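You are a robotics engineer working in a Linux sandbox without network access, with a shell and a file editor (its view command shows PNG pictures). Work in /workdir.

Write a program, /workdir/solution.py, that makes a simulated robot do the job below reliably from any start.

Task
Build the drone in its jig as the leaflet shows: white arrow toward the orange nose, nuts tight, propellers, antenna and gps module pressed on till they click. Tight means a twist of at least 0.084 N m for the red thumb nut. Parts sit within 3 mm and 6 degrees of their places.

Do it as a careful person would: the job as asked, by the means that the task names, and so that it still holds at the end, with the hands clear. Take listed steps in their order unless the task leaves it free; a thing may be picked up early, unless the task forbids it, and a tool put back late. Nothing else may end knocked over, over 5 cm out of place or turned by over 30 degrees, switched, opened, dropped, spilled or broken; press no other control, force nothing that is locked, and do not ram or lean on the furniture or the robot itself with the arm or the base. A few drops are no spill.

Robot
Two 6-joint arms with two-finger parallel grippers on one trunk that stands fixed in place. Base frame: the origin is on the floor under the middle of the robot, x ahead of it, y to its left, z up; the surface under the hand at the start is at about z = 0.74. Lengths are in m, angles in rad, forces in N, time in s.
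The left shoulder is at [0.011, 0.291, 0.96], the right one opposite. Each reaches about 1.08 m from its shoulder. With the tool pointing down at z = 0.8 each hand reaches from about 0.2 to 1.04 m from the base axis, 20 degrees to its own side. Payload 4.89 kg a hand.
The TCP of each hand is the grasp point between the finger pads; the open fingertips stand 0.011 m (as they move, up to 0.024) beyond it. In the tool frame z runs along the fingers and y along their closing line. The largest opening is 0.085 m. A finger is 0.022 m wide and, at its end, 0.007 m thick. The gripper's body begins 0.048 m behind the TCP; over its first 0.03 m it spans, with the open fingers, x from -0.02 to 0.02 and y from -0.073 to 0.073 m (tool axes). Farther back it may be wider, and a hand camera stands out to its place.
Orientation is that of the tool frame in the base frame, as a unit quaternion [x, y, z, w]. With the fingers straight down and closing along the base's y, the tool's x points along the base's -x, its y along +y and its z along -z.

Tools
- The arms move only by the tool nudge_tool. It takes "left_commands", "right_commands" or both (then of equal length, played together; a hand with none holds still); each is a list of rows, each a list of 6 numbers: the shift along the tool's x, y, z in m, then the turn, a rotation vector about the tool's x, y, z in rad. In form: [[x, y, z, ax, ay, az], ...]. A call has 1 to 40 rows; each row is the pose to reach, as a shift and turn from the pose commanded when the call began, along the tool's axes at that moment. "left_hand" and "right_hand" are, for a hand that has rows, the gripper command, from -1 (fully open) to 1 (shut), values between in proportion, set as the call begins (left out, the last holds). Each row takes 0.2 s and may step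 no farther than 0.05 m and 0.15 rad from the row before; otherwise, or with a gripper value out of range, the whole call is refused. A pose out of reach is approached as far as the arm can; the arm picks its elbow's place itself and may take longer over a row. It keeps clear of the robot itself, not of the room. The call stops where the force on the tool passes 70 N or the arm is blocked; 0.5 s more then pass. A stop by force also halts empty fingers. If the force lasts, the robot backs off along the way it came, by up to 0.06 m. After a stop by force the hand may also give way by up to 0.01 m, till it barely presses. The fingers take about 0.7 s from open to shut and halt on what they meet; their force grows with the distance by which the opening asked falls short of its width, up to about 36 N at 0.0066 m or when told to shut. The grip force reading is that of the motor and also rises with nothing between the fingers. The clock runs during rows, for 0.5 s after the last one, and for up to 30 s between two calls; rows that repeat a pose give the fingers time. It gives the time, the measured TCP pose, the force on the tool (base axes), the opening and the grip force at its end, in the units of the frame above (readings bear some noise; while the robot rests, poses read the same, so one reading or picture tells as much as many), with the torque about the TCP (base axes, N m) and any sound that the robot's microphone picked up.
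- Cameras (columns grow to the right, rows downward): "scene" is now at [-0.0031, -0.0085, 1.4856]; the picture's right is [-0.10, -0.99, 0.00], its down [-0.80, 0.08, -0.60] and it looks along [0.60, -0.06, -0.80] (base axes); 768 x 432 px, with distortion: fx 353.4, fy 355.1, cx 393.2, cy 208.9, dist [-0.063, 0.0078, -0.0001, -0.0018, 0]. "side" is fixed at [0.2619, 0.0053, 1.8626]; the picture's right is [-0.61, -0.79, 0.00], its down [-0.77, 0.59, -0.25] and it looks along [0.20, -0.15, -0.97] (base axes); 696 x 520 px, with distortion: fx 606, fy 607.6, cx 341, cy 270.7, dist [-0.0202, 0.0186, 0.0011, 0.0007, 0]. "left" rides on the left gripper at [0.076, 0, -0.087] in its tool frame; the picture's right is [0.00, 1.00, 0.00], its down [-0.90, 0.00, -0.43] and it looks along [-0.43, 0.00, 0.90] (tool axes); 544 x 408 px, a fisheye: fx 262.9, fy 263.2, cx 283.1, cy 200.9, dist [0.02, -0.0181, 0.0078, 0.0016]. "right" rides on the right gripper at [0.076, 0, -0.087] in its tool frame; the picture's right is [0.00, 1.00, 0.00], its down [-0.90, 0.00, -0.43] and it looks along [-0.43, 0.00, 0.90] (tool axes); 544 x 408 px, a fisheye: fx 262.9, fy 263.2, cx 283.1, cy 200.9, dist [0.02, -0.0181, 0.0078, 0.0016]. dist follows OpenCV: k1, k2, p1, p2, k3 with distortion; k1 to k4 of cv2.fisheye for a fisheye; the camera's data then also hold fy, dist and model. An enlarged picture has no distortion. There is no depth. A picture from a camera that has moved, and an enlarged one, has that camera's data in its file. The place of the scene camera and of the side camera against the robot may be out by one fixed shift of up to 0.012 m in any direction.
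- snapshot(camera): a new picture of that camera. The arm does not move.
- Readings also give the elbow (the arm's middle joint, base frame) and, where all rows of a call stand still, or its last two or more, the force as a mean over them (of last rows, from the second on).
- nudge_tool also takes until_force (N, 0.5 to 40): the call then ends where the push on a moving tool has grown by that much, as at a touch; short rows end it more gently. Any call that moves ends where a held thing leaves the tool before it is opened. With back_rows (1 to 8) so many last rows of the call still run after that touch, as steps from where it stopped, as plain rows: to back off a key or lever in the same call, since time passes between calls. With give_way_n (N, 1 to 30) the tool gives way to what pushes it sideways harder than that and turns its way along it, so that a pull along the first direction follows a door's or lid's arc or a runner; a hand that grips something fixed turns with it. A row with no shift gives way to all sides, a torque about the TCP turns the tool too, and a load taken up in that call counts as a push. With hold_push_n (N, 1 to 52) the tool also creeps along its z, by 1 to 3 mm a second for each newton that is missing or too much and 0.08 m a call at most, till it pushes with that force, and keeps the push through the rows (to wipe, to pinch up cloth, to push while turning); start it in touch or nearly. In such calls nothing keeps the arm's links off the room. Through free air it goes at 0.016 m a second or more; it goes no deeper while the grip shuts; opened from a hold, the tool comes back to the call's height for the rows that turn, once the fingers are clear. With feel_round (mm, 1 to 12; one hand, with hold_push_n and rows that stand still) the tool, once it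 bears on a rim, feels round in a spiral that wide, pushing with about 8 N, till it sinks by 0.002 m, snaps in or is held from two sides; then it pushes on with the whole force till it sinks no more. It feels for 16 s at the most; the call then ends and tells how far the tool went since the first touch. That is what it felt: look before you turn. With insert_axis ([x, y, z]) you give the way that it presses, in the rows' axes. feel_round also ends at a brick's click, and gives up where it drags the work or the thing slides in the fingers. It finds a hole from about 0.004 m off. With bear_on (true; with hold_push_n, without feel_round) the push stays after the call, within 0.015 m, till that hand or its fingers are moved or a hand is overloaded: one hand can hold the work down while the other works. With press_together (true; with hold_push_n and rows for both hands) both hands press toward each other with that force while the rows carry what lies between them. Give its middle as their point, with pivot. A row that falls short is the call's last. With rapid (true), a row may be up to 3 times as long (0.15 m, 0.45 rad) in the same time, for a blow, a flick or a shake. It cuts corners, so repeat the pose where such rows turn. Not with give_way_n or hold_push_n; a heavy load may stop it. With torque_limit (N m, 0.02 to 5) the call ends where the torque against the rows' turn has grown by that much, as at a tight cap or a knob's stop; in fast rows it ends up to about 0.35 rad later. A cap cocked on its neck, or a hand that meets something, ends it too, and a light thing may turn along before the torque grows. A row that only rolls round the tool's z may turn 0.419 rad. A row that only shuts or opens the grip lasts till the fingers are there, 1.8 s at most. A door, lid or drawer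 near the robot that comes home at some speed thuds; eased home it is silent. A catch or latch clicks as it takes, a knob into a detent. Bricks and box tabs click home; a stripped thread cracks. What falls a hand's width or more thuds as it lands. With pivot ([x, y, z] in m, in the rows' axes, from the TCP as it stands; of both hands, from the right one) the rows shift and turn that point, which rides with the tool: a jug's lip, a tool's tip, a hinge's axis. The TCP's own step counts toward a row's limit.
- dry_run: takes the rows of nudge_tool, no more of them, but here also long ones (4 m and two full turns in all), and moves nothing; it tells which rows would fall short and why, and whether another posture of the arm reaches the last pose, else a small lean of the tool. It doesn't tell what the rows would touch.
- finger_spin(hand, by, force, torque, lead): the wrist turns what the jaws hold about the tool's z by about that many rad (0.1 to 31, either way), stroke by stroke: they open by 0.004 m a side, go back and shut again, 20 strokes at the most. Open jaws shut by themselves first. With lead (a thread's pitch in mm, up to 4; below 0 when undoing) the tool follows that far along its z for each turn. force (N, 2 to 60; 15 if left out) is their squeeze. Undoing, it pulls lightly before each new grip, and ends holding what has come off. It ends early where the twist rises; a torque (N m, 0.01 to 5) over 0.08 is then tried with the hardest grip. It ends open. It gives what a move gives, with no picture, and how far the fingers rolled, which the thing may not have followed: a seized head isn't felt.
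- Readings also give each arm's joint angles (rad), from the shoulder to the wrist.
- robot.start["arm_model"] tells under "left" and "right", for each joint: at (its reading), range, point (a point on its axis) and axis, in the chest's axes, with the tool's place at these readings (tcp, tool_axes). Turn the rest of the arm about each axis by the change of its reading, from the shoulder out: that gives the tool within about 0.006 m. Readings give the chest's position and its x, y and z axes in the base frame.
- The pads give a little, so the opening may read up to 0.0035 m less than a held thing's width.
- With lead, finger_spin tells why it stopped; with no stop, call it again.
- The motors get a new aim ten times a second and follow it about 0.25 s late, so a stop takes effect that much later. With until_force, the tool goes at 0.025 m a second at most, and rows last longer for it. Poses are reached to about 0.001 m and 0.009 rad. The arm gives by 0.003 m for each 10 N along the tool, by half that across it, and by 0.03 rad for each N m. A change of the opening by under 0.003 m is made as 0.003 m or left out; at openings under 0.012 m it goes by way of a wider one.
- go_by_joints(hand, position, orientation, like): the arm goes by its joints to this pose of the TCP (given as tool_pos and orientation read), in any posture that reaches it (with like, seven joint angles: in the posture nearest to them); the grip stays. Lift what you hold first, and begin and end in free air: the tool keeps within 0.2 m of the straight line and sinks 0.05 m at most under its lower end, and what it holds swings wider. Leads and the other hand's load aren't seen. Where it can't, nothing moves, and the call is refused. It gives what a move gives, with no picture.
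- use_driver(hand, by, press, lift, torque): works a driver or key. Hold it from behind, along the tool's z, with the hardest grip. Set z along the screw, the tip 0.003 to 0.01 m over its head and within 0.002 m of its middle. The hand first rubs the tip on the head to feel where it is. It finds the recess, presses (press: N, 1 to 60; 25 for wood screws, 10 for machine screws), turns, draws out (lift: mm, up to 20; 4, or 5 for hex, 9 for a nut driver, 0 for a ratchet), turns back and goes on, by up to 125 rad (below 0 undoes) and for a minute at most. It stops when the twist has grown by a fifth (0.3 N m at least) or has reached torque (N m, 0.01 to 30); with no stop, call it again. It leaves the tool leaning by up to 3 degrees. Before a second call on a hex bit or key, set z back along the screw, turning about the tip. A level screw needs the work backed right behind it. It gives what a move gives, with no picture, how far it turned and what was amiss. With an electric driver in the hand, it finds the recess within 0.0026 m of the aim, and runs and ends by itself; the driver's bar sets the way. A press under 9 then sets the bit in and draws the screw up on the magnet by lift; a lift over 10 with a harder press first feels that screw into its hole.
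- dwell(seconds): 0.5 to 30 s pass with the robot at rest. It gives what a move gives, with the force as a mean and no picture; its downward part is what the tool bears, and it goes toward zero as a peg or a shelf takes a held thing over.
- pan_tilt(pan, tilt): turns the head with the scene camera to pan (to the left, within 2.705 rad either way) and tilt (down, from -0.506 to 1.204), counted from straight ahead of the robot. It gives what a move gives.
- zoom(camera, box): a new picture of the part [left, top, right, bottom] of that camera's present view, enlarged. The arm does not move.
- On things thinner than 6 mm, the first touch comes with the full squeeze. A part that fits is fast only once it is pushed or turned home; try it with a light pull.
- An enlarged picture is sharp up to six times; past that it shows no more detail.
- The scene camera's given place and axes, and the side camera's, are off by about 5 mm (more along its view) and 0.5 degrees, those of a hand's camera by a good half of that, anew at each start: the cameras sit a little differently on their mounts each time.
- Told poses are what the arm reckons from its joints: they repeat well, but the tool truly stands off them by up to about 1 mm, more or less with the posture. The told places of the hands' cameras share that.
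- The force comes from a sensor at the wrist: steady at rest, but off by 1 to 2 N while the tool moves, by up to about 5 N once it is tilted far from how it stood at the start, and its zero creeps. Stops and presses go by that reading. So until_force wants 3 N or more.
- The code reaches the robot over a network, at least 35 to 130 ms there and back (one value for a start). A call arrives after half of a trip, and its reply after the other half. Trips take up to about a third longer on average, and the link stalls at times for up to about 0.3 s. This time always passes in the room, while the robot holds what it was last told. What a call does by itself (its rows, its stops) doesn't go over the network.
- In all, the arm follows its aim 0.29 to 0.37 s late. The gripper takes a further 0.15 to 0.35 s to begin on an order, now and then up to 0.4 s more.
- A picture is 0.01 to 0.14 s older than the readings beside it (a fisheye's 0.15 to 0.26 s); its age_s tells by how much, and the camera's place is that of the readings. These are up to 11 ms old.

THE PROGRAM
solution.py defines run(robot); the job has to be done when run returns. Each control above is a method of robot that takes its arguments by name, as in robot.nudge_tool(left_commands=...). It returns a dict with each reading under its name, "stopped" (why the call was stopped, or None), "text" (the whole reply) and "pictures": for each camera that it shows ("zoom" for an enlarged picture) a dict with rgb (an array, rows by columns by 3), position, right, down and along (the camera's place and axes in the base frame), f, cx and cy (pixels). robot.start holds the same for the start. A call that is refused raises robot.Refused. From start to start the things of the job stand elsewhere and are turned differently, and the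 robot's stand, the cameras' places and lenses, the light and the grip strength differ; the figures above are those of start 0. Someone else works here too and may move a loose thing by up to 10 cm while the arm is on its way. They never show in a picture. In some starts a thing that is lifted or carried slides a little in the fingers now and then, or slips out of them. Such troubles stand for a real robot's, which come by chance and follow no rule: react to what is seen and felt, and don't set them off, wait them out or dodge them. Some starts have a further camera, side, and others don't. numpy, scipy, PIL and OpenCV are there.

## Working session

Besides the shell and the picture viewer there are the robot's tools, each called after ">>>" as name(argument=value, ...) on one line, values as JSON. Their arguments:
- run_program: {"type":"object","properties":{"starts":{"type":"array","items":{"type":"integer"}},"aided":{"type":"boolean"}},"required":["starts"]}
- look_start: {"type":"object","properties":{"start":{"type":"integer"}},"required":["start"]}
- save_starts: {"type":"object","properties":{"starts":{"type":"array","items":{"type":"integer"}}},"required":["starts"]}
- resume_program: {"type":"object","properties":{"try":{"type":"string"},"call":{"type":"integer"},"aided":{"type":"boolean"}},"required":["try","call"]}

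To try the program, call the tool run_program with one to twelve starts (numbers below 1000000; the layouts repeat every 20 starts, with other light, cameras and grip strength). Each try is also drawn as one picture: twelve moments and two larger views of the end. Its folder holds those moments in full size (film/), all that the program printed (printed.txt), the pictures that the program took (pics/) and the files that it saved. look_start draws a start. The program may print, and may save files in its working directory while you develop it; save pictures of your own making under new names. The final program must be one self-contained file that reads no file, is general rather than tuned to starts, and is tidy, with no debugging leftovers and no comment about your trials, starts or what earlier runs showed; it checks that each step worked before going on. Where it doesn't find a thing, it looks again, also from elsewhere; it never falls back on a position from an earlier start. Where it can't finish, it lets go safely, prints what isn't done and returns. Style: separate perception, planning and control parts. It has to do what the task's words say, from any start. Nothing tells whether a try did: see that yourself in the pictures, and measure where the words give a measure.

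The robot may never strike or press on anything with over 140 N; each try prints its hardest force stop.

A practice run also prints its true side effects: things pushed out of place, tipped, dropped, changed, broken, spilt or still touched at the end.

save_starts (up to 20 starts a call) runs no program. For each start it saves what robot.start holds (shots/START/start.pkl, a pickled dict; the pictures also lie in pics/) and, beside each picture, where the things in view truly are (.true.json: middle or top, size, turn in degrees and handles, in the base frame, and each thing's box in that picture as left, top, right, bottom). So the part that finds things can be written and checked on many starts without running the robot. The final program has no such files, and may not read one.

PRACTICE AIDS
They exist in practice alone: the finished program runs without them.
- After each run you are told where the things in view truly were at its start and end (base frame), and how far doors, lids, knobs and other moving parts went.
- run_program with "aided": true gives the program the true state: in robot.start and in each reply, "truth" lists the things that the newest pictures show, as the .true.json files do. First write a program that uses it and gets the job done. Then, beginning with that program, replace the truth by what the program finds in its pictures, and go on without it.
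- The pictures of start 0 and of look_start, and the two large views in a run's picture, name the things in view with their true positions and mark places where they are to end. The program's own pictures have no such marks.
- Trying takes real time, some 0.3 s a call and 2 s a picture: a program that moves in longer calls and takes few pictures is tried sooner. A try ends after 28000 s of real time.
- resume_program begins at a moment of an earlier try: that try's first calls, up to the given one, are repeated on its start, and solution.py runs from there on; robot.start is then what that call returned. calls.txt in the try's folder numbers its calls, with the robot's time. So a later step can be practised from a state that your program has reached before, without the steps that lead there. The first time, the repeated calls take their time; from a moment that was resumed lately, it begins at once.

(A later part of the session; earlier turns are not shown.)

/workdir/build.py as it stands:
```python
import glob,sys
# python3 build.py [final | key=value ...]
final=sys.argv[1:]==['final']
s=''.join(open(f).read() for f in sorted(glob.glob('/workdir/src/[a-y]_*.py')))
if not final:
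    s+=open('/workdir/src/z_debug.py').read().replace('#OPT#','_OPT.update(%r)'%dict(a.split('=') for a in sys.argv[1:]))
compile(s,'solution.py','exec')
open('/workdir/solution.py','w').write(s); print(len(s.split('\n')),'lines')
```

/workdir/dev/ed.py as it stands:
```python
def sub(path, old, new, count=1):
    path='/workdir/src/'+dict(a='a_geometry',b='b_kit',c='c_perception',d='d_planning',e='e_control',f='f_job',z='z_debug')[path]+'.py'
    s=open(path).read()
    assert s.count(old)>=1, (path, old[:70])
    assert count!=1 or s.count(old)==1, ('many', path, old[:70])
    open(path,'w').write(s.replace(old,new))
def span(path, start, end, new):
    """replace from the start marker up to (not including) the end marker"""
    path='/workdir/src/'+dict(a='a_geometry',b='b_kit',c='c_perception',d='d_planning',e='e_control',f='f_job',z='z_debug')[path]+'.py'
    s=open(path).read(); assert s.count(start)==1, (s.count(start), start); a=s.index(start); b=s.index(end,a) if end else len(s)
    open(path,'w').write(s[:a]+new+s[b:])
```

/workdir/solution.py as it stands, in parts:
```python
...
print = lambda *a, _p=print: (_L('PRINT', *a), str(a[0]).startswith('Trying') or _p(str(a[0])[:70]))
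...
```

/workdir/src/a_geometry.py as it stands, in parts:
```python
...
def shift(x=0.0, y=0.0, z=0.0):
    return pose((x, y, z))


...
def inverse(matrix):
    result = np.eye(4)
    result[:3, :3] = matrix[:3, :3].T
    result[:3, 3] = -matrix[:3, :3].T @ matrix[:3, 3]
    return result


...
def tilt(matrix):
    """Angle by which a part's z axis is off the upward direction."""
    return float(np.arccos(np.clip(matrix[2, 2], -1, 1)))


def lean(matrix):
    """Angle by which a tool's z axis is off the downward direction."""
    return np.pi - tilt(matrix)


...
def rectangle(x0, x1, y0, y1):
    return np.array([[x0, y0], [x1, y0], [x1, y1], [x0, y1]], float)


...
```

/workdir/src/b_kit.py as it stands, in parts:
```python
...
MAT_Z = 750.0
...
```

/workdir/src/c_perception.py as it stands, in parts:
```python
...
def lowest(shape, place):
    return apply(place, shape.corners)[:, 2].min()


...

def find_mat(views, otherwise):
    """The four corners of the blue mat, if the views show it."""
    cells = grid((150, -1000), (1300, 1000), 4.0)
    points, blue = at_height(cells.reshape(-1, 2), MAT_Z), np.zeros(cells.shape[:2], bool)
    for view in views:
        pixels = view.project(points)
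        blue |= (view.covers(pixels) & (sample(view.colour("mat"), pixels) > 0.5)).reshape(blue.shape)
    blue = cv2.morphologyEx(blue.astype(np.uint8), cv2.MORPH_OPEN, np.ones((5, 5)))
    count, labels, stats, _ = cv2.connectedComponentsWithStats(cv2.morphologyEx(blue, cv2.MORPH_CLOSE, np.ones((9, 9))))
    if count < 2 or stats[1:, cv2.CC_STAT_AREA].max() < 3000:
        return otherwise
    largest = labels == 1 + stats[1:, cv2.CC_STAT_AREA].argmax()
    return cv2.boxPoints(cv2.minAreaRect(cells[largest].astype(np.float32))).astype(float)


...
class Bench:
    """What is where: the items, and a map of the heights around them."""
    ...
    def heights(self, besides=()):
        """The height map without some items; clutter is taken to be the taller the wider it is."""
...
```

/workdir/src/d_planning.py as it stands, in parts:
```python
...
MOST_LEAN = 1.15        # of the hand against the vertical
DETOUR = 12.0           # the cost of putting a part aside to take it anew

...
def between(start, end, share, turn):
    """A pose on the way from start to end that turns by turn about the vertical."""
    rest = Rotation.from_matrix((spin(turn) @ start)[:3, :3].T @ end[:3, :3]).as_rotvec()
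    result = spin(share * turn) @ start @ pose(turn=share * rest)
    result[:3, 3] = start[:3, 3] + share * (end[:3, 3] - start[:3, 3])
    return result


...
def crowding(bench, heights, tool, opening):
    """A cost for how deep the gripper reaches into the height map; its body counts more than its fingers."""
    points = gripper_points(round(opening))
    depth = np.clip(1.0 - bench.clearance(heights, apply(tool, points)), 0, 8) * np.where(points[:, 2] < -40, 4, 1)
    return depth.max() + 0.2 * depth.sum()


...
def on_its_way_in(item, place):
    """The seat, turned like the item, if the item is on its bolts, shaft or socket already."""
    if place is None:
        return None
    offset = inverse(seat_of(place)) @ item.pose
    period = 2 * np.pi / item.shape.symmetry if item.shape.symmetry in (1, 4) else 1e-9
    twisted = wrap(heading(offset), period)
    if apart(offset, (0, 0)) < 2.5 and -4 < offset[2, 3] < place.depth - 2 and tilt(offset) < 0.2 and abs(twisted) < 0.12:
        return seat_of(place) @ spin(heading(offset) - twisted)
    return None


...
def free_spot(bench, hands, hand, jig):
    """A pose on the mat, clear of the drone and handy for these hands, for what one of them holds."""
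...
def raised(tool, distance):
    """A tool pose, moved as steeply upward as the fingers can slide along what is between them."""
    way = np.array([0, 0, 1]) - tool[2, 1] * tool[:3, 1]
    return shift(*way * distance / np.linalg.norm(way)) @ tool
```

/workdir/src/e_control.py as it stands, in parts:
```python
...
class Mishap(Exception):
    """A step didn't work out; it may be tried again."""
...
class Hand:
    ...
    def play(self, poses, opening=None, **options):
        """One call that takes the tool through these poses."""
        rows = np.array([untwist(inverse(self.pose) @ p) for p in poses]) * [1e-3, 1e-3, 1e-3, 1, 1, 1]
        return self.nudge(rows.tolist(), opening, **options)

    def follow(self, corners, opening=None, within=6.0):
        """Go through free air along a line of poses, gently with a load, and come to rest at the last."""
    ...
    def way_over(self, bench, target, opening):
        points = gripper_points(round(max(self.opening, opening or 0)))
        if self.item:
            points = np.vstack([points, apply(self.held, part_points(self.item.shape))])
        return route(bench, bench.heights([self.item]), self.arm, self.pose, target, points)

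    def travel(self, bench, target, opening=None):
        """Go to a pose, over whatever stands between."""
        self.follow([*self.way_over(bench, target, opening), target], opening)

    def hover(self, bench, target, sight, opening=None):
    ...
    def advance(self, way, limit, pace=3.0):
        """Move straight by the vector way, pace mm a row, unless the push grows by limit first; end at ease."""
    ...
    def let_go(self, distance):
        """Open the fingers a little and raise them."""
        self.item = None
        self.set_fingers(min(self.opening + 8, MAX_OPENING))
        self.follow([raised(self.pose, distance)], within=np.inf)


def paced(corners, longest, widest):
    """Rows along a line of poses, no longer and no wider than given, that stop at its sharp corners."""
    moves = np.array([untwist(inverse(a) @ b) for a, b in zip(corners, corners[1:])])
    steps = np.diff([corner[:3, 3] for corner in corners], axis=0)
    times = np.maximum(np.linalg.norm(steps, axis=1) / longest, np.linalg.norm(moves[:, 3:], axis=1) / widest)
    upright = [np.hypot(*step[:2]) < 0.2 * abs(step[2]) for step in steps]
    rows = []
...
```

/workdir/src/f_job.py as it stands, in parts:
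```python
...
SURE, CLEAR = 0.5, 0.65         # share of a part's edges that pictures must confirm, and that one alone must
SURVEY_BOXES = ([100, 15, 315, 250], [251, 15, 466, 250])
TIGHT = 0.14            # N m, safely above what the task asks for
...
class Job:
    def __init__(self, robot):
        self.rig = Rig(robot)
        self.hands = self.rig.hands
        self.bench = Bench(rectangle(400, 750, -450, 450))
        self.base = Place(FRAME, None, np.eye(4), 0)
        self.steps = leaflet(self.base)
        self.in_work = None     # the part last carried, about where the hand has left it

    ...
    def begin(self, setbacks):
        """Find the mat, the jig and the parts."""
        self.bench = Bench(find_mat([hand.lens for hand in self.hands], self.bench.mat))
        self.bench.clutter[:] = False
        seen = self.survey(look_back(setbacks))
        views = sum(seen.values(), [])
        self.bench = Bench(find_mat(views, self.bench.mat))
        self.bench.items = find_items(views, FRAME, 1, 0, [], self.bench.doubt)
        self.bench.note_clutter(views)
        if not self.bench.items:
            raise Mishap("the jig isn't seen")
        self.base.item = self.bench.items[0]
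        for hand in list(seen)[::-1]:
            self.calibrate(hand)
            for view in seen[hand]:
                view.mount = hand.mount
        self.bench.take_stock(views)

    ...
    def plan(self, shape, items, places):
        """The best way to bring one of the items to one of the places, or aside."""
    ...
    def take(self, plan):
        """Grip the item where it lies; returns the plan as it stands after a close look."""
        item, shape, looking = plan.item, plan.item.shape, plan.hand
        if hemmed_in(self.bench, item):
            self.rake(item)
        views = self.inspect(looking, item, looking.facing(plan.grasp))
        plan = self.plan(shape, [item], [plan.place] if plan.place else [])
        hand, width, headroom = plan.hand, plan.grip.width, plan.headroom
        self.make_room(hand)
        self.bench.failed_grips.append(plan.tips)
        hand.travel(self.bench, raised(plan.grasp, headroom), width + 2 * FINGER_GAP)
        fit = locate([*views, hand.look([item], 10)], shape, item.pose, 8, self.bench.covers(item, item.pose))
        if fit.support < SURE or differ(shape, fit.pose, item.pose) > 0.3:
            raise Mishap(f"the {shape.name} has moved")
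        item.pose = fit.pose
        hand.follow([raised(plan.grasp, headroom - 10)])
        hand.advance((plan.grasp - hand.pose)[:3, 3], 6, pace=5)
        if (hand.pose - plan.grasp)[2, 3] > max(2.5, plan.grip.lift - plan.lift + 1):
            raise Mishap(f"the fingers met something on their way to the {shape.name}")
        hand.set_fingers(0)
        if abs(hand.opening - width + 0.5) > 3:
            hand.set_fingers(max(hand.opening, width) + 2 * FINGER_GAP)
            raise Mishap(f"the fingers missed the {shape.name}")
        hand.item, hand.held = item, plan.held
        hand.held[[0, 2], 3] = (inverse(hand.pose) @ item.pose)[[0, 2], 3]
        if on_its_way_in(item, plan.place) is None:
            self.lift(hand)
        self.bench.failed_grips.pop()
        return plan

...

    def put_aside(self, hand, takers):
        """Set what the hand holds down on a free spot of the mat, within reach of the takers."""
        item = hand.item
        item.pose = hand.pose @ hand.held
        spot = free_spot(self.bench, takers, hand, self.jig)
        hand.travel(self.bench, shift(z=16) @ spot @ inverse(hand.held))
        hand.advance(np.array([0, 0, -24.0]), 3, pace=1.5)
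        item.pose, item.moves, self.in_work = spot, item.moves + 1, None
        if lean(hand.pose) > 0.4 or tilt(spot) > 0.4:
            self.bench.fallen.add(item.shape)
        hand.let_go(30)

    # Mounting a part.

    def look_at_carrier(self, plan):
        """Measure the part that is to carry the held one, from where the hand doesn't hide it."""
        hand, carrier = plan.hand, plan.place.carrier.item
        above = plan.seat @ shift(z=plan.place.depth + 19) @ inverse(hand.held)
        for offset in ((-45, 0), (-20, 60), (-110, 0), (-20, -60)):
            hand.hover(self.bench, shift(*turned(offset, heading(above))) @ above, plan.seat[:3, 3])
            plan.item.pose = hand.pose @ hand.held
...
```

```bash
cd /workdir/dev; cat ed.py; cat > e8.py <<'EOF'
from ed import *
sub('e','''        """Go to a pose, over whatever stands between."""
        self.follow([*self.way_over(bench, target, opening), target], opening)
''','''        """Go to a pose, over whatever stands between; if it is cramped there, feel the way down."""
        way = self.way_over(bench, target, opening)
        if self.item or crowding(bench, bench.heights(), target, opening) < CRAMPED:
            return self.follow([*way, target], opening)
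        self.follow(way, opening, within=np.inf)
        if self.play(paced([self.pose, target], 8, 0.1)[-38:] + [target] * 2, until_force=6)["stopped"]:
            raise Mishap(f"the {self.name} hand has met something")
''')
sub('d','''DETOUR = 12.0 ''','''CRAMPED = 6.0           # the crowding at which the gripper may touch something
DETOUR = 12.0 ''')
sub('f','''        hand.follow([raised(plan.grasp, headroom - 10)])
''','''        hand.follow([raised(plan.grasp, headroom)])
''')
sub('e','''        self.follow([raised(self.pose, distance)], within=np.inf)
''','''        self.follow([raised(self.pose, distance)], within=np.inf)

    def set_down(self):
        """Lower the held part till it touches, and let it go."""
        item = self.item
        self.advance(np.array([0, 0, MAT_Z - 8 - lowest(item.shape, self.pose @ self.held)]), 3, pace=1.5)
        item.pose = self.pose @ self.held
        self.let_go(30)
''')
span('f','    def put_aside(self, hand, takers):','    # Mounting a part.','''    def put_aside(self, hand, takers):
        """Set what the hand holds down on a free spot within reach of the takers, or as near to it as it gets."""
        item = self.in_work = hand.item
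        item.pose = hand.pose @ hand.held
        spot = free_spot(self.bench, takers, hand, self.jig)
        try:
            hand.travel(self.bench, shift(z=16) @ spot @ inverse(hand.held))
        finally:
            if hand.item:
                hand.set_down()
        item.pose, item.moves, self.in_work = spot, item.moves + 1, None
        if lean(hand.pose) > 0.4 or tilt(spot) > 0.4:
            self.bench.fallen.add(item.shape)

''')
sub('c','''def find_mat(views, otherwise):
    """The four corners of the blue mat, if the views show it."""''','''def find_mat(views):
    """The four corners of the blue mat, or None if the views don't show it."""''')
sub('c','''        return otherwise
''','''        return None
''')
sub('f','''        self.bench = Bench(rectangle(400, 750, -450, 450))
''','''        self.bench = Bench(AHEAD)
''')
sub('f','''SURVEY_BOXES =''','''AHEAD = rectangle(400, 750, -450, 450)      # what the hands overlook in search of the mat
SURVEY_BOXES =''')
sub('f','''        self.bench = Bench(find_mat([hand.lens for hand in self.hands], self.bench.mat))
        self.bench.clutter[:] = False
''','''        glimpse = find_mat([hand.lens for hand in self.hands])
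        self.bench = Bench(AHEAD if glimpse is None or setbacks > 3 else glimpse)
        self.bench.clutter[:] = False
''')
sub('f','''        self.bench = Bench(find_mat(views, self.bench.mat))
''','''        if (mat := find_mat(views)) is None:
            raise Mishap("the mat isn't seen")
        self.bench = Bench(mat)
''')
EOF
python3 e8.py; cd ..; grep -n "Mounting a part" -B3 -A3 src/f_job.py; grep -n "find_mat" dev/*.py | head; cat dev/dry.py | head -70
```

```text
def sub(path, old, new, count=1):
    path='/workdir/src/'+dict(a='a_geometry',b='b_kit',c='c_perception',d='d_planning',e='e_control',f='f_job',z='z_debug')[path]+'.py'
    s=open(path).read()
    assert s.count(old)>=1, (path, old[:70])
    assert count!=1 or s.count(old)==1, ('many', path, old[:70])
    open(path,'w').write(s.replace(old,new))
def span(path, start, end, new):
    """replace from the start marker up to (not including) the end marker"""
    path='/workdir/src/'+dict(a='a_geometry',b='b_kit',c='c_perception',d='d_planning',e='e_control',f='f_job',z='z_debug')[path]+'.py'
    s=open(path).read(); assert s.count(start)==1, (s.count(start), start); a=s.index(start); b=s.index(end,a) if end else len(s)
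    open(path,'w').write(s[:a]+new+s[b:])
196-        if lean(hand.pose) > 0.4 or tilt(spot) > 0.4:
197-            self.bench.fallen.add(item.shape)
198-
199:    # Mounting a part.
200-
201-    def look_at_carrier(self, plan):
202-        """Measure the part that is to carry the held one, from where the hand doesn't hide it."""
dev/dry.py:8:    b=Bench(find_mat(vs,None)); b.items=find_items(vs,FRAME,1,0,[],b.doubt); fr=b.items[0]; fr.mounted=True; fr.pose=shift(*fr.pose[:2,3],MAT_Z)@spin(heading(fr.pose)); b.take_stock(vs)
dev/e8.py:42:sub('c','''def find_mat(views, otherwise):
dev/e8.py:43:    """The four corners of the blue mat, if the views show it."""''','''def find_mat(views):
dev/e8.py:53:sub('f','''        self.bench = Bench(find_mat([hand.lens for hand in self.hands], self.bench.mat))
dev/e8.py:55:''','''        glimpse = find_mat([hand.lens for hand in self.hands])
dev/e8.py:59:sub('f','''        self.bench = Bench(find_mat(views, self.bench.mat))
dev/e8.py:60:''','''        if (mat := find_mat(views)) is None:
dev/gps.py:8:    mat=find_mat(vs,None); b=Bench(mat); out=[]
dev/stock.py:9:    t0=time.time(); b=Bench(find_mat(vs,None)); b.items=find_items(vs,FRAME,1,0,[],b.doubt); b.items[0].mounted=True; b.take_stock(vs); out=[]
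dev/t2.py:17:    m=find_mat(vs); c=[t for t in truth(s) if 'clamp' in t['name']][0]['centre']
# plans the whole job offline from the survey pictures of a run
from fv import *
import sys
class H: pass
for s in map(int,sys.argv[2:]):
    R=Run(f'{sys.argv[1]}_{s}'); st=pickle.load(open(R.d+'/start.pkl','rb'))
    vs=[R.view(n) for n in sorted(R.raw)[:4]]
    b=Bench(find_mat(vs,None)); b.items=find_items(vs,FRAME,1,0,[],b.doubt); fr=b.items[0]; fr.mounted=True; fr.pose=shift(*fr.pose[:2,3],MAT_Z)@spin(heading(fr.pose)); b.take_stock(vs)
    hands=[]
    for n in ('left','right'):
        h=H(); h.name=n; h.arm=ArmModel(st,n); h.pose=tool_down((600,250*np.sign(h.arm.shoulder[1]),1000),np.pi); hands.append(h)
    base=Place(FRAME,None,np.eye(4),0,item=fr); out=[]; t0=time.time()
    for places in leaflet(base):
        for _ in range(14):
            empty=[p for p in places if p.item is None]
            if not empty: break
            sh=empty[0].shape
            pl=choose(b,hands,b.loose(sh),[p for p in empty if p.shape is sh])
            if not pl: out.append('NONE:'+sh.name); empty[0].item=Item(sh,seat_of(empty[0]),True); continue
            bl=[i for i in in_the_way(b,pl.place) if i is not pl.item] if pl.place else []
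            if bl: pl=choose(b,hands,bl[:1],[])
            it=pl.item; tag=it.shape.name[:2]+pl.hand.name[0].upper()+(f"^{np.degrees(lean(pl.grip.tool)):.0f}" if lean(pl.grip.tool)>0.01 else "")
            if it.shape is ARM: tag+=f"x{(pl.grip.tool@shift(z=tip_length(pl.grip.width)))[0,3]:.0f}"
            if pl.place: it.pose,it.mounted,pl.place.item=pl.seat,True,it; out.append(tag+f"({pl.cost:.0f}"+(f",{pl.lift:.1f}" if pl.lift else "")+")")
            else:
                h=pl.hand; h.item,h.held,h.opening=it,pl.held,pl.grip.width; it.pose=free_spot(b,hands,h,fr.pose); it.moves+=1
                out.append(tag+f"_{'b' if bl else ''}({it.pose[0,3]:.0f},{it.pose[1,3]:.0f})")
    print(s,fr.pose[:2,3].round(),f"{time.time()-t0:.0f}s",' '.join(out))
```

```bash
cd /workdir; sed -i 's/find_mat(vs,None)/find_mat(vs)/' dev/*.py; python3 build.py; mkdir -p old/v022; cp src/*.py old/v022/
cat > /tmp/chk.py <<'EOF'
import ast,builtins,sys
src=open('/workdir/solution.py').read().split('# ---- development only')[0]
t=ast.parse(src)
defined=set(dir(builtins))
for n in ast.walk(t):
    if isinstance(n,(ast.FunctionDef,ast.ClassDef)): defined.add(n.name)
    elif isinstance(n,ast.Name) and isinstance(n.ctx,ast.Store): defined.add(n.id)
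    elif isinstance(n,ast.arg): defined.add(n.arg)
    elif isinstance(n,ast.alias): defined.add((n.asname or n.name).split('.')[0])
    elif isinstance(n,ast.ExceptHandler) and n.name: defined.add(n.name)
used={n.id for n in ast.walk(t) if isinstance(n,ast.Name) and isinstance(n.ctx,ast.Load)}
attrs={n.attr for n in ast.walk(t) if isinstance(n,ast.Attribute)}
print('undefined',used-defined)
top=[n.name for n in ast.walk(t) if isinstance(n,(ast.FunctionDef,ast.ClassDef))]+[x.id for n in t.body if isinstance(n,ast.Assign) for y in n.targets for x in ast.walk(y) if isinstance(x,ast.Name)]+[(a.asname or a.name) for n in t.body if isinstance(n,(ast.Import,ast.ImportFrom)) for a in n.names]
print('unused',[n for n in top if n not in used and n not in attrs and not n.startswith('__')])
print('long',[(i+1,len(l)) for i,l in enumerate(src.split('\n')) if len(l)>120])
EOF
cp /tmp/chk.py dev/chk.py; python3 dev/chk.py
```

```text
2344 lines
undefined set()
unused []
long [(1043, 122), (1058, 123), (1094, 122), (1418, 122), (2105, 121), (2108, 123)]
```

>>> run_program(starts=[48,49,50,51,52,53,54,55,56,57,58,59])

```text
start 48: the program ran to its end; ended at 1086 s after 573 calls; force stops 0; side effects: none; picture: runs/022_start48/film.png
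truly, at the start (base frame, m): motor arm middle [0.701, 0.242, 0.771], turned 111.0 degrees; motor arm middle [0.67, 0.087, 0.766], turned 62.0 degrees; motor arm middle [0.824, 0.149, 0.766], turned 116.0 degrees; motor arm middle [0.953, 0.17, 0.766], turned 93.0 degrees; silver clamp plate middle [0.91, -0.15, 0.76], turned -90.0 degrees; blue speed controller middle [0.751, -0.117, 0.754], turned -120.0 degrees; green flight controller middle [0.742, -0.185, 0.754], turned 171.0 degrees; orange camera pod middle [0.818, -0.148, 0.762], turned -90.0 degrees; teal tail mount middle [0.814, -0.25, 0.762], turned -90.0 degrees; top plate middle [0.91, -0.252, 0.762], turned -90.0 degrees; red thumb nut middle [0.665, -0.034, 0.755], turned 124.0 degrees; red thumb nut middle [0.689, -0.204, 0.755], turned -118.0 degrees; red thumb nut middle [0.733, -0.061, 0.755], turned 164.0 degrees; red thumb nut middle [0.658, -0.22, 0.755], turned -12.0 degrees; white gps module middle [0.754, -0.25, 0.757], turned 8.0 degrees; push-in antenna middle [0.67, -0.342, 0.784], turned -90.0 degrees
truly, at the end (base frame, m): motor arm middle [0.842, -0.017, 0.771], turned -46.0 degrees; motor arm middle [0.75, 0.077, 0.771], turned 134.0 degrees; motor arm middle [0.843, 0.076, 0.771], turned 44.0 degrees; motor arm middle [0.749, -0.016, 0.771], turned -135.0 degrees; silver clamp plate middle [0.796, 0.03, 0.769], turned -91.0 degrees; blue speed controller middle [0.799, 0.03, 0.775], turned -91.0 degrees; green flight controller middle [0.795, 0.03, 0.784], turned -91.0 degrees; orange camera pod middle [0.749, 0.03, 0.782], turned -91.0 degrees; teal tail mount middle [0.839, 0.03, 0.782], turned -90.0 degrees; top plate middle [0.796, 0.03, 0.798], turned -90.0 degrees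; red thumb nut middle [0.763, -0.002, 0.802], turned 88.0 degrees; red thumb nut middle [0.827, -0.002, 0.802], turned -155.0 degrees; red thumb nut middle [0.764, 0.062, 0.802], turned 136.0 degrees; red thumb nut middle [0.828, 0.062, 0.802], turned -41.0 degrees; white gps module middle [0.796, 0.03, 0.804], turned 0.0 degrees; push-in antenna middle [0.846, 0.03, 0.813], turned -60.0 degrees
The drone is built.

start 49: the program ran to its end; ended at 1197 s after 604 calls; force stops 0; side effects: none; picture: runs/022_start49/film.png
truly, at the start (base frame, m): motor arm middle [0.638, 0.211, 0.766], turned -86.0 degrees; motor arm middle [0.756, 0.235, 0.771], turned 106.0 degrees; motor arm middle [0.82, 0.238, 0.771], turned 90.0 degrees; motor arm middle [0.915, 0.189, 0.766], turned 54.0 degrees; silver clamp plate middle [0.91, -0.15, 0.76], turned -90.0 degrees; blue speed controller middle [0.722, -0.143, 0.754], turned -162.0 degrees; green flight controller middle [0.733, -0.205, 0.754], turned -90.0 degrees; orange camera pod middle [0.813, -0.131, 0.762], turned -1.0 degrees; teal tail mount middle [0.793, -0.209, 0.762], turned 91.0 degrees; top plate middle [0.91, -0.252, 0.762], turned -90.0 degrees; red thumb nut middle [0.684, 0.035, 0.755], turned -41.0 degrees; red thumb nut middle [0.641, -0.269, 0.755], turned 161.0 degrees; red thumb nut middle [0.797, 0.093, 0.755], turned 85.0 degrees; red thumb nut middle [0.692, -0.211, 0.755], turned 75.0 degrees; white gps module middle [0.715, -0.27, 0.757], turned -114.0 degrees; push-in antenna middle [0.67, -0.342, 0.784], turned -90.0 degrees
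truly, at the end (base frame, m): motor arm middle [0.75, -0.016, 0.771], turned -135.0 degrees; motor arm middle [0.749, 0.076, 0.771], turned 136.0 degrees; motor arm middle [0.842, 0.077, 0.771], turned 47.0 degrees; motor arm middle [0.843, -0.015, 0.771], turned -44.0 degrees; silver clamp plate middle [0.796, 0.03, 0.769], turned 1.0 degrees; blue speed controller middle [0.8, 0.03, 0.775], turned -90.0 degrees; green flight controller middle [0.796, 0.03, 0.784], turned -90.0 degrees; orange camera pod middle [0.749, 0.03, 0.782], turned -90.0 degrees; teal tail mount middle [0.839, 0.031, 0.782], turned -90.0 degrees; top plate middle [0.797, 0.03, 0.798], turned -90.0 degrees; red thumb nut middle [0.764, 0.063, 0.802], turned -88.0 degrees; red thumb nut middle [0.828, -0.002, 0.802], turned 143.0 degrees; red thumb nut middle [0.828, 0.062, 0.802], turned 1.0 degrees; red thumb nut middle [0.764, -0.001, 0.802], turned 43.0 degrees; white gps module middle [0.797, 0.03, 0.804], turned -90.0 degrees; push-in antenna middle [0.847, 0.031, 0.813], turned -60.0 degrees
The drone is built.

start 50: the program ran to its end; ended at 1211 s after 583 calls; force stops 0; side effects: none; picture: runs/022_start50/film.png
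truly, at the start (base frame, m): motor arm middle [0.56, 0.01, 0.766], turned -35.0 degrees; motor arm middle [0.663, 0.122, 0.771], turned -101.0 degrees; motor arm middle [0.72, 0.138, 0.771], turned 90.0 degrees; motor arm middle [0.805, 0.105, 0.771], turned 35.0 degrees; silver clamp plate middle [0.81, -0.25, 0.76], turned -90.0 degrees; blue speed controller middle [0.605, -0.207, 0.754], turned 103.0 degrees; green flight controller middle [0.597, -0.297, 0.754], turned 65.0 degrees; orange camera pod middle [0.718, -0.248, 0.762], turned -90.0 degrees; teal tail mount middle [0.71, -0.354, 0.762], turned 86.0 degrees; top plate middle [0.81, -0.352, 0.762], turned -90.0 degrees; red thumb nut middle [0.576, -0.097, 0.755], turned -44.0 degrees; red thumb nut middle [0.548, -0.236, 0.755], turned -171.0 degrees; red thumb nut middle [0.544, -0.278, 0.755], turned -36.0 degrees; red thumb nut middle [0.564, -0.129, 0.755], turned 81.0 degrees; white gps module middle [0.599, -0.529, 0.747], turned 170.0 degrees; push-in antenna middle [0.57, -0.442, 0.784], turned -90.0 degrees
truly, at the end (base frame, m): motor arm middle [0.647, -0.025, 0.771], turned 138.0 degrees; motor arm middle [0.648, -0.116, 0.771], turned -135.0 degrees; motor arm middle [0.741, -0.024, 0.771], turned 45.0 degrees; motor arm middle [0.741, -0.116, 0.771], turned -45.0 degrees; silver clamp plate middle [0.695, -0.07, 0.769], turned 0.0 degrees; blue speed controller middle [0.698, -0.07, 0.775], turned -90.0 degrees; green flight controller middle [0.694, -0.07, 0.784], turned -90.0 degrees; orange camera pod middle [0.648, -0.07, 0.782], turned -90.0 degrees; teal tail mount middle [0.738, -0.07, 0.782], turned -90.0 degrees; top plate middle [0.695, -0.07, 0.798], turned -90.0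 degrees; red thumb nut middle [0.662, -0.102, 0.802], turned -94.0 degrees; red thumb nut middle [0.726, -0.102, 0.802], turned 145.0 degrees; red thumb nut middle [0.726, -0.038, 0.802], turned -43.0 degrees; red thumb nut middle [0.662, -0.038, 0.802], turned 39.0 degrees; white gps module middle [0.695, -0.07, 0.804], turned -90.0 degrees; push-in antenna middle [0.745, -0.07, 0.813], turned -60.0 degrees
The drone is built.

start 51: the program ran to its end; ended at 1150 s after 571 calls; force stops 0; side effects: none; picture: runs/022_start51/film.png
truly, at the start (base frame, m): motor arm middle [0.62, 0.188, 0.771], turned 90.0 degrees; motor arm middle [0.697, 0.164, 0.771], turned -128.0 degrees; motor arm middle [0.6, 0.036, 0.766], turned 67.0 degrees; motor arm middle [0.887, -0.078, 0.766], turned 115.0 degrees; silver clamp plate middle [0.86, -0.2, 0.76], turned -90.0 degrees; blue speed controller middle [0.655, -0.315, 0.754], turned -97.0 degrees; green flight controller middle [0.674, -0.227, 0.754], turned -59.0 degrees; orange camera pod middle [0.768, -0.198, 0.762], turned -90.0 degrees; teal tail mount middle [0.776, -0.293, 0.762], turned 83.0 degrees; top plate middle [0.86, -0.302, 0.762], turned -90.0 degrees; red thumb nut middle [0.642, -0.102, 0.755], turned -35.0 degrees; red thumb nut middle [0.6, -0.1, 0.755], turned 71.0 degrees; red thumb nut middle [0.588, -0.296, 0.755], turned 118.0 degrees; red thumb nut middle [0.675, -0.077, 0.755], turned 151.0 degrees; white gps module middle [0.67, -0.463, 0.755], turned -23.0 degrees; push-in antenna middle [0.62, -0.392, 0.784], turned -90.0 degrees
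truly, at the end (base frame, m): motor arm middle [0.792, -0.066, 0.771], turned -44.0 degrees; motor arm middle [0.792, 0.027, 0.771], turned 46.0 degrees; motor arm middle [0.699, 0.027, 0.771], turned 136.0 degrees; motor arm middle [0.699, -0.065, 0.771], turned -136.0 degrees; silver clamp plate middle [0.746, -0.02, 0.769], turned 0.0 degrees; blue speed controller middle [0.75, -0.019, 0.775], turned -90.0 degrees; green flight controller middle [0.746, -0.019, 0.784], turned -90.0 degrees; orange camera pod middle [0.699, -0.02, 0.782], turned -90.0 degrees; teal tail mount middle [0.789, -0.02, 0.782], turned -90.0 degrees; top plate middle [0.746, -0.02, 0.798], turned -90.0 degrees; red thumb nut middle [0.714, -0.052, 0.802], turned -91.0 degrees; red thumb nut middle [0.714, 0.012, 0.802], turned 21.0 degrees; red thumb nut middle [0.778, -0.052, 0.802], turned 96.0 degrees; red thumb nut middle [0.778, 0.012, 0.802], turned 104.0 degrees; white gps module middle [0.746, -0.02, 0.804], turned 0.0 degrees; push-in antenna middle [0.797, -0.02, 0.813], turned -60.0 degrees
The drone is built.

start 52: the program ran to its end; ended at 1149 s after 601 calls; force stops 0; side effects: none; picture: runs/022_start52/film.png
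truly, at the start (base frame, m): motor arm middle [0.645, 0.163, 0.771], turned 102.0 degrees; motor arm middle [0.706, -0.031, 0.766], turned -93.0 degrees; motor arm middle [0.8, 0.172, 0.771], turned -124.0 degrees; motor arm middle [0.892, 0.137, 0.771], turned 73.0 degrees; silver clamp plate middle [0.91, -0.2, 0.76], turned -90.0 degrees; blue speed controller middle [0.738, -0.162, 0.754], turned -154.0 degrees; green flight controller middle [0.73, -0.27, 0.754], turned -15.0 degrees; orange camera pod middle [0.818, -0.198, 0.762], turned -90.0 degrees; teal tail mount middle [0.81, -0.277, 0.762], turned 17.0 degrees; top plate middle [0.91, -0.302, 0.762], turned -90.0 degrees; red thumb nut middle [0.635, 0.0, 0.755], turned 176.0 degrees; red thumb nut middle [0.64, -0.189, 0.755], turned -35.0 degrees; red thumb nut middle [0.67, -0.13, 0.755], turned -87.0 degrees; red thumb nut middle [0.641, -0.309, 0.755], turned -117.0 degrees; white gps module middle [0.733, -0.318, 0.757], turned -90.0 degrees; push-in antenna middle [0.67, -0.392, 0.784], turned -90.0 degrees
truly, at the end (base frame, m): motor arm middle [0.748, -0.065, 0.771], turned -137.0 degrees; motor arm middle [0.75, 0.027, 0.771], turned 134.0 degrees; motor arm middle [0.842, 0.026, 0.771], turned 45.0 degrees; motor arm middle [0.841, -0.067, 0.771], turned -47.0 degrees; silver clamp plate middle [0.795, -0.02, 0.769], turned -91.0 degrees; blue speed controller middle [0.799, -0.02, 0.775], turned -91.0 degrees; green flight controller middle [0.795, -0.02, 0.784], turned -91.0 degrees; orange camera pod middle [0.749, -0.019, 0.782], turned -91.0 degrees; teal tail mount middle [0.839, -0.02, 0.782], turned -91.0 degrees; top plate middle [0.796, -0.02, 0.798], turned -91.0 degrees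; red thumb nut middle [0.764, 0.013, 0.802], turned 150.0 degrees; red thumb nut middle [0.827, -0.052, 0.802], turned -79.0 degrees; red thumb nut middle [0.763, -0.051, 0.802], turned -140.0 degrees; red thumb nut middle [0.828, 0.012, 0.802], turned -135.0 degrees; white gps module middle [0.796, -0.02, 0.804], turned -91.0 degrees; push-in antenna middle [0.846, -0.02, 0.813], turned -60.0 degrees
The drone is built.

start 53: the program ran to its end; ended at 1075 s after 553 calls; force stops 0; side effects: none; picture: runs/022_start53/film.png
truly, at the start (base frame, m): motor arm middle [0.48, 0.054, 0.763], turned 59.0 degrees; motor arm middle [0.627, 0.052, 0.771], turned 93.0 degrees; motor arm middle [0.67, 0.088, 0.771], turned 90.0 degrees; motor arm middle [0.728, -0.127, 0.766], turned 87.0 degrees; silver clamp plate middle [0.76, -0.3, 0.76], turned -90.0 degrees; blue speed controller middle [0.582, -0.23, 0.754], turned -7.0 degrees; green flight controller middle [0.583, -0.355, 0.754], turned -90.0 degrees; orange camera pod middle [0.67, -0.242, 0.762], turned 104.0 degrees; teal tail mount middle [0.665, -0.4, 0.762], turned -90.0 degrees; top plate middle [0.76, -0.402, 0.762], turned -90.0 degrees; red thumb nut middle [0.537, -0.02, 0.755], turned 14.0 degrees; red thumb nut middle [0.557, -0.13, 0.755], turned 49.0 degrees; red thumb nut middle [0.507, -0.21, 0.755], turned 92.0 degrees; red thumb nut middle [0.538, -0.313, 0.755], turned -26.0 degrees; white gps module middle [0.583, -0.418, 0.757], turned -90.0 degrees; push-in antenna middle [0.52, -0.492, 0.784], turned -90.0 degrees
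truly, at the end (base frame, m): motor arm middle [0.599, -0.074, 0.771], turned 136.0 degrees; motor arm middle [0.599, -0.166, 0.771], turned -135.0 degrees; motor arm middle [0.693, -0.074, 0.771], turned 43.0 degrees; motor arm middle [0.691, -0.167, 0.771], turned -45.0 degrees; silver clamp plate middle [0.646, -0.12, 0.769], turned -90.0 degrees; blue speed controller middle [0.65, -0.121, 0.775], turned -91.0 degrees; green flight controller middle [0.646, -0.121, 0.784], turned -91.0 degrees; orange camera pod middle [0.599, -0.12, 0.782], turned -91.0 degrees; teal tail mount middle [0.689, -0.121, 0.782], turned -91.0 degrees; top plate middle [0.646, -0.121, 0.798], turned -91.0 degrees; red thumb nut middle [0.614, -0.088, 0.802], turned -31.0 degrees; red thumb nut middle [0.613, -0.152, 0.802], turned -16.0 degrees; red thumb nut middle [0.678, -0.089, 0.802], turned 46.0 degrees; red thumb nut middle [0.677, -0.153, 0.802], turned -62.0 degrees; white gps module middle [0.646, -0.121, 0.804], turned -91.0 degrees; push-in antenna middle [0.696, -0.121, 0.813], turned -63.0 degrees
The drone is built.

start 54: the program ran to its end; ended at 1181 s after 602 calls; force stops 0; side effects: none; picture: runs/022_start54/film.png
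truly, at the start (base frame, m): motor arm middle [0.654, 0.131, 0.766], turned -99.0 degrees; motor arm middle [0.676, 0.269, 0.766], turned -59.0 degrees; motor arm middle [0.82, 0.238, 0.771], turned 90.0 degrees; motor arm middle [0.925, 0.16, 0.771], turned -53.0 degrees; silver clamp plate middle [0.91, -0.15, 0.76], turned -90.0 degrees; blue speed controller middle [0.739, -0.091, 0.754], turned -5.0 degrees; green flight controller middle [0.717, -0.177, 0.754], turned -81.0 degrees; orange camera pod middle [0.817, -0.129, 0.762], turned 13.0 degrees; teal tail mount middle [0.814, -0.25, 0.762], turned -90.0 degrees; top plate middle [0.91, -0.252, 0.762], turned -90.0 degrees; red thumb nut middle [0.745, 0.133, 0.755], turned 27.0 degrees; red thumb nut middle [0.712, 0.07, 0.755], turned 15.0 degrees; red thumb nut middle [0.766, -0.041, 0.755], turned 180.0 degrees; red thumb nut middle [0.692, -0.285, 0.755], turned 171.0 degrees; white gps module middle [0.765, -0.29, 0.757], turned -179.0 degrees; push-in antenna middle [0.67, -0.342, 0.784], turned -90.0 degrees
truly, at the end (base frame, m): motor arm middle [0.749, 0.077, 0.771], turned 134.0 degrees; motor arm middle [0.841, 0.077, 0.771], turned 47.0 degrees; motor arm middle [0.749, -0.017, 0.771], turned -135.0 degrees; motor arm middle [0.842, -0.017, 0.771], turned -45.0 degrees; silver clamp plate middle [0.796, 0.03, 0.769], turned 0.0 degrees; blue speed controller middle [0.8, 0.029, 0.775], turned -90.0 degrees; green flight controller middle [0.796, 0.029, 0.784], turned -90.0 degrees; orange camera pod middle [0.749, 0.029, 0.782], turned -90.0 degrees; teal tail mount middle [0.839, 0.03, 0.782], turned -90.0 degrees; top plate middle [0.797, 0.029, 0.798], turned -90.0 degrees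; red thumb nut middle [0.828, 0.062, 0.802], turned -39.0 degrees; red thumb nut middle [0.764, 0.062, 0.802], turned -43.0 degrees; red thumb nut middle [0.764, -0.002, 0.802], turned 104.0 degrees; red thumb nut middle [0.828, -0.002, 0.802], turned 123.0 degrees; white gps module middle [0.797, 0.029, 0.804], turned -179.0 degrees; push-in antenna middle [0.847, 0.03, 0.813], turned -75.0 degrees
The drone is built.

start 55: the program ran to its end; ended at 1038 s after 530 calls; force stops 0; side effects: none; picture: runs/022_start55/film.png
truly, at the start (base frame, m): motor arm middle [0.607, 0.263, 0.771], turned -31.0 degrees; motor arm middle [0.695, 0.288, 0.771], turned 90.0 degrees; motor arm middle [0.769, 0.248, 0.771], turned 131.0 degrees; motor arm middle [0.876, 0.186, 0.766], turned -106.0 degrees; silver clamp plate middle [0.86, -0.1, 0.76], turned -90.0 degrees; blue speed controller middle [0.687, -0.082, 0.754], turned -90.0 degrees; green flight controller middle [0.683, -0.155, 0.754], turned -90.0 degrees; orange camera pod middle [0.769, -0.072, 0.762], turned -118.0 degrees; teal tail mount middle [0.766, -0.19, 0.762], turned 80.0 degrees; top plate middle [0.86, -0.202, 0.762], turned -90.0 degrees; red thumb nut middle [0.617, 0.172, 0.755], turned -5.0 degrees; red thumb nut middle [0.701, 0.01, 0.755], turned 34.0 degrees; red thumb nut middle [0.657, 0.008, 0.755], turned 96.0 degrees; red thumb nut middle [0.619, -0.137, 0.755], turned 2.0 degrees; white gps module middle [0.706, -0.219, 0.757], turned 94.0 degrees; push-in antenna middle [0.62, -0.292, 0.784], turned -90.0 degrees
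truly, at the end (base frame, m): motor arm middle [0.699, 0.127, 0.771], turned 135.0 degrees; motor arm middle [0.792, 0.126, 0.771], turned 45.0 degrees; motor arm middle [0.698, 0.034, 0.771], turned -137.0 degrees; motor arm middle [0.792, 0.033, 0.771], turned -45.0 degrees; silver clamp plate middle [0.746, 0.08, 0.769], turned -91.0 degrees; blue speed controller middle [0.75, 0.08, 0.775], turned -91.0 degrees; green flight controller middle [0.746, 0.08, 0.784], turned -91.0 degrees; orange camera pod middle [0.699, 0.081, 0.782], turned -91.0 degrees; teal tail mount middle [0.789, 0.079, 0.782], turned -90.0 degrees; top plate middle [0.746, 0.079, 0.798], turned -91.0 degrees; red thumb nut middle [0.778, 0.111, 0.802], turned -67.0 degrees; red thumb nut middle [0.713, 0.048, 0.802], turned -11.0 degrees; red thumb nut middle [0.714, 0.112, 0.802], turned 49.0 degrees; red thumb nut middle [0.777, 0.047, 0.802], turned -17.0 degrees; white gps module middle [0.746, 0.079, 0.804], turned 89.0 degrees; push-in antenna middle [0.796, 0.079, 0.813], turned -61.0 degrees
The drone is built.

start 56: the program ran to its end; ended at 1075 s after 527 calls; force stops 0; side effects: none; picture: runs/022_start56/film.png
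truly, at the start (base frame, m): motor arm middle [0.503, 0.0, 0.766], turned -71.0 degrees; motor arm middle [0.491, 0.109, 0.766], turned 28.0 degrees; motor arm middle [0.515, 0.217, 0.766], turned 167.0 degrees; motor arm middle [0.692, 0.124, 0.771], turned -60.0 degrees; silver clamp plate middle [0.71, -0.2, 0.76], turned -90.0 degrees; blue speed controller middle [0.537, -0.182, 0.754], turned -90.0 degrees; green flight controller middle [0.533, -0.255, 0.754], turned -90.0 degrees; orange camera pod middle [0.602, -0.198, 0.762], turned -99.0 degrees; teal tail mount middle [0.614, -0.3, 0.762], turned -90.0 degrees; top plate middle [0.71, -0.302, 0.762], turned -90.0 degrees; red thumb nut middle [0.481, -0.286, 0.755], turned -98.0 degrees; red thumb nut middle [0.47, -0.125, 0.755], turned -104.0 degrees; red thumb nut middle [0.55, -0.128, 0.755], turned 144.0 degrees; red thumb nut middle [0.482, -0.207, 0.755], turned -86.0 degrees; white gps module middle [0.533, -0.318, 0.757], turned -90.0 degrees; push-in antenna middle [0.47, -0.392, 0.784], turned -90.0 degrees
truly, at the end (base frame, m): motor arm middle [0.549, 0.027, 0.771], turned 135.0 degrees; motor arm middle [0.549, -0.066, 0.771], turned -135.0 degrees; motor arm middle [0.641, -0.066, 0.771], turned -46.0 degrees; motor arm middle [0.641, 0.027, 0.771], turned 45.0 degrees; silver clamp plate middle [0.596, -0.019, 0.769], turned -90.0 degrees; blue speed controller middle [0.599, -0.02, 0.775], turned -90.0 degrees; green flight controller middle [0.595, -0.019, 0.784], turned -90.0 degrees; orange camera pod middle [0.548, -0.019, 0.782], turned -90.0 degrees; teal tail mount middle [0.639, -0.02, 0.782], turned -90.0 degrees; top plate middle [0.596, -0.02, 0.798], turned -90.0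 degrees; red thumb nut middle [0.627, 0.013, 0.802], turned -119.0 degrees; red thumb nut middle [0.563, 0.013, 0.802], turned -147.0 degrees; red thumb nut middle [0.563, -0.051, 0.802], turned 92.0 degrees; red thumb nut middle [0.627, -0.051, 0.802], turned -102.0 degrees; white gps module middle [0.596, -0.02, 0.804], turned -90.0 degrees; push-in antenna middle [0.646, -0.02, 0.813], turned -60.0 degrees
The drone is built.

start 57: the program ran to its end; ended at 1717 s after 838 calls; force stops 0; side effects: none; picture: runs/022_start57/film.png
truly, at the start (base frame, m): motor arm middle [0.587, -0.011, 0.766], turned 124.0 degrees; motor arm middle [0.645, 0.138, 0.771], turned 90.0 degrees; motor arm middle [0.726, 0.195, 0.766], turned -113.0 degrees; motor arm middle [0.816, 0.023, 0.766], turned -84.0 degrees; silver clamp plate middle [0.81, -0.25, 0.76], turned -90.0 degrees; blue speed controller middle [0.637, -0.232, 0.754], turned -90.0 degrees; green flight controller middle [0.623, -0.297, 0.754], turned 54.0 degrees; orange camera pod middle [0.718, -0.208, 0.762], turned 52.0 degrees; teal tail mount middle [0.7, -0.338, 0.762], turned -98.0 degrees; top plate middle [0.81, -0.352, 0.762], turned -90.0 degrees; red thumb nut middle [0.728, -0.146, 0.755], turned -177.0 degrees; red thumb nut middle [0.548, -0.083, 0.755], turned -175.0 degrees; red thumb nut middle [0.539, -0.151, 0.755], turned 94.0 degrees; red thumb nut middle [0.568, -0.323, 0.755], turned -79.0 degrees; white gps module middle [0.633, -0.368, 0.757], turned -90.0 degrees; push-in antenna middle [0.57, -0.442, 0.784], turned -90.0 degrees
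truly, at the end (base frame, m): motor arm middle [0.688, 0.012, 0.771], turned 135.0 degrees; motor arm middle [0.78, 0.012, 0.771], turned 46.0 degrees; motor arm middle [0.686, -0.079, 0.771], turned -136.0 degrees; motor arm middle [0.779, -0.082, 0.771], turned -46.0 degrees; silver clamp plate middle [0.734, -0.035, 0.769], turned -1.0 degrees; blue speed controller middle [0.738, -0.034, 0.775], turned -91.0 degrees; green flight controller middle [0.734, -0.034, 0.784], turned -91.0 degrees; orange camera pod middle [0.687, -0.034, 0.782], turned -91.0 degrees; teal tail mount middle [0.778, -0.036, 0.782], turned -91.0 degrees; top plate middle [0.734, -0.034, 0.798], turned -91.0 degrees; red thumb nut middle [0.767, -0.003, 0.802], turned 104.0 degrees; red thumb nut middle [0.701, -0.066, 0.802], turned 140.0 degrees; red thumb nut middle [0.703, -0.002, 0.802], turned 44.0 degrees; red thumb nut middle [0.765, -0.067, 0.802], turned -90.0 degrees; white gps module middle [0.734, -0.034, 0.804], turned -91.0 degrees; push-in antenna middle [0.785, -0.036, 0.813], turned -69.0 degrees
The drone is built.

start 58: the program ran to its end; ended at 1029 s after 501 calls; force stops 0; side effects: none; picture: runs/022_start58/film.png
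truly, at the start (base frame, m): motor arm middle [0.668, 0.121, 0.766], turned 157.0 degrees; motor arm middle [0.579, 0.021, 0.766], turned -62.0 degrees; motor arm middle [0.601, 0.245, 0.771], turned 97.0 degrees; motor arm middle [0.797, 0.102, 0.766], turned -67.0 degrees; silver clamp plate middle [0.81, -0.15, 0.76], turned -90.0 degrees; blue speed controller middle [0.637, -0.132, 0.754], turned -90.0 degrees; green flight controller middle [0.633, -0.205, 0.754], turned -90.0 degrees; orange camera pod middle [0.715, -0.118, 0.762], turned 73.0 degrees; teal tail mount middle [0.714, -0.25, 0.762], turned 109.0 degrees; top plate middle [0.81, -0.252, 0.762], turned -90.0 degrees; red thumb nut middle [0.537, -0.162, 0.755], turned -170.0 degrees; red thumb nut middle [0.649, -0.073, 0.755], turned 100.0 degrees; red thumb nut middle [0.58, -0.2, 0.755], turned 131.0 degrees; red thumb nut middle [0.592, -0.296, 0.755], turned 52.0 degrees; white gps module middle [0.72, -0.427, 0.747], turned 82.0 degrees; push-in antenna middle [0.57, -0.342, 0.784], turned -90.0 degrees
truly, at the end (base frame, m): motor arm middle [0.649, 0.076, 0.771], turned 135.0 degrees; motor arm middle [0.649, -0.017, 0.771], turned -135.0 degrees; motor arm middle [0.742, -0.017, 0.771], turned -46.0 degrees; motor arm middle [0.742, 0.076, 0.771], turned 45.0 degrees; silver clamp plate middle [0.696, 0.03, 0.769], turned -1.0 degrees; blue speed controller middle [0.7, 0.029, 0.775], turned -91.0 degrees; green flight controller middle [0.696, 0.029, 0.784], turned -91.0 degrees; orange camera pod middle [0.649, 0.03, 0.782], turned -91.0 degrees; teal tail mount middle [0.739, 0.029, 0.782], turned -90.0 degrees; top plate middle [0.696, 0.029, 0.798], turned -91.0 degrees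; red thumb nut middle [0.727, -0.003, 0.802], turned 140.0 degrees; red thumb nut middle [0.663, -0.002, 0.802], turned 52.0 degrees; red thumb nut middle [0.664, 0.062, 0.802], turned 111.0 degrees; red thumb nut middle [0.728, 0.061, 0.802], turned 7.0 degrees; white gps module middle [0.696, 0.029, 0.804], turned 180.0 degrees; push-in antenna middle [0.746, 0.029, 0.813], turned -61.0 degrees
The drone is built.

start 59: the program ran to its end; ended at 1037 s after 511 calls; force stops 0; side effects: none; picture: runs/022_start59/film.png
truly, at the start (base frame, m): motor arm middle [0.545, 0.079, 0.766], turned -1.0 degrees; motor arm middle [0.529, 0.174, 0.771], turned -49.0 degrees; motor arm middle [0.671, 0.135, 0.766], turned 173.0 degrees; motor arm middle [0.79, 0.041, 0.766], turned 99.0 degrees; silver clamp plate middle [0.76, -0.2, 0.76], turned -90.0 degrees; blue speed controller middle [0.571, -0.148, 0.754], turned 0.0 degrees; green flight controller middle [0.844, -0.334, 0.744], turned -107.0 degrees; orange camera pod middle [0.662, -0.138, 0.762], turned 113.0 degrees; teal tail mount middle [0.665, -0.3, 0.762], turned -90.0 degrees; top plate middle [0.76, -0.302, 0.762], turned -90.0 degrees; red thumb nut middle [0.54, -0.271, 0.755], turned -79.0 degrees; red thumb nut middle [0.494, -0.218, 0.755], turned 117.0 degrees; red thumb nut middle [0.505, -0.134, 0.755], turned 170.0 degrees; red thumb nut middle [0.516, -0.178, 0.755], turned 131.0 degrees; white gps module middle [0.596, -0.261, 0.757], turned 118.0 degrees; push-in antenna middle [0.52, -0.392, 0.784], turned -90.0 degrees
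truly, at the end (base frame, m): motor arm middle [0.598, 0.025, 0.771], turned 136.0 degrees; motor arm middle [0.6, -0.068, 0.771], turned -133.0 degrees; motor arm middle [0.692, -0.066, 0.771], turned -44.0 degrees; motor arm middle [0.692, 0.026, 0.771], turned 45.0 degrees; silver clamp plate middle [0.645, -0.021, 0.769], turned -90.0 degrees; blue speed controller middle [0.649, -0.02, 0.775], turned -90.0 degrees; green flight controller middle [0.645, -0.02, 0.784], turned -90.0 degrees; orange camera pod middle [0.599, -0.02, 0.782], turned -90.0 degrees; teal tail mount middle [0.688, -0.02, 0.782], turned -89.0 degrees; top plate middle [0.646, -0.021, 0.798], turned -90.0 degrees; red thumb nut middle [0.677, 0.011, 0.802], turned -84.0 degrees; red thumb nut middle [0.613, 0.012, 0.802], turned 101.0 degrees; red thumb nut middle [0.613, -0.052, 0.802], turned 128.0 degrees; red thumb nut middle [0.677, -0.053, 0.802], turned 83.0 degrees; white gps module middle [0.646, -0.021, 0.804], turned 90.0 degrees; push-in antenna middle [0.696, -0.02, 0.813], turned -60.0 degrees
The drone is built.
```

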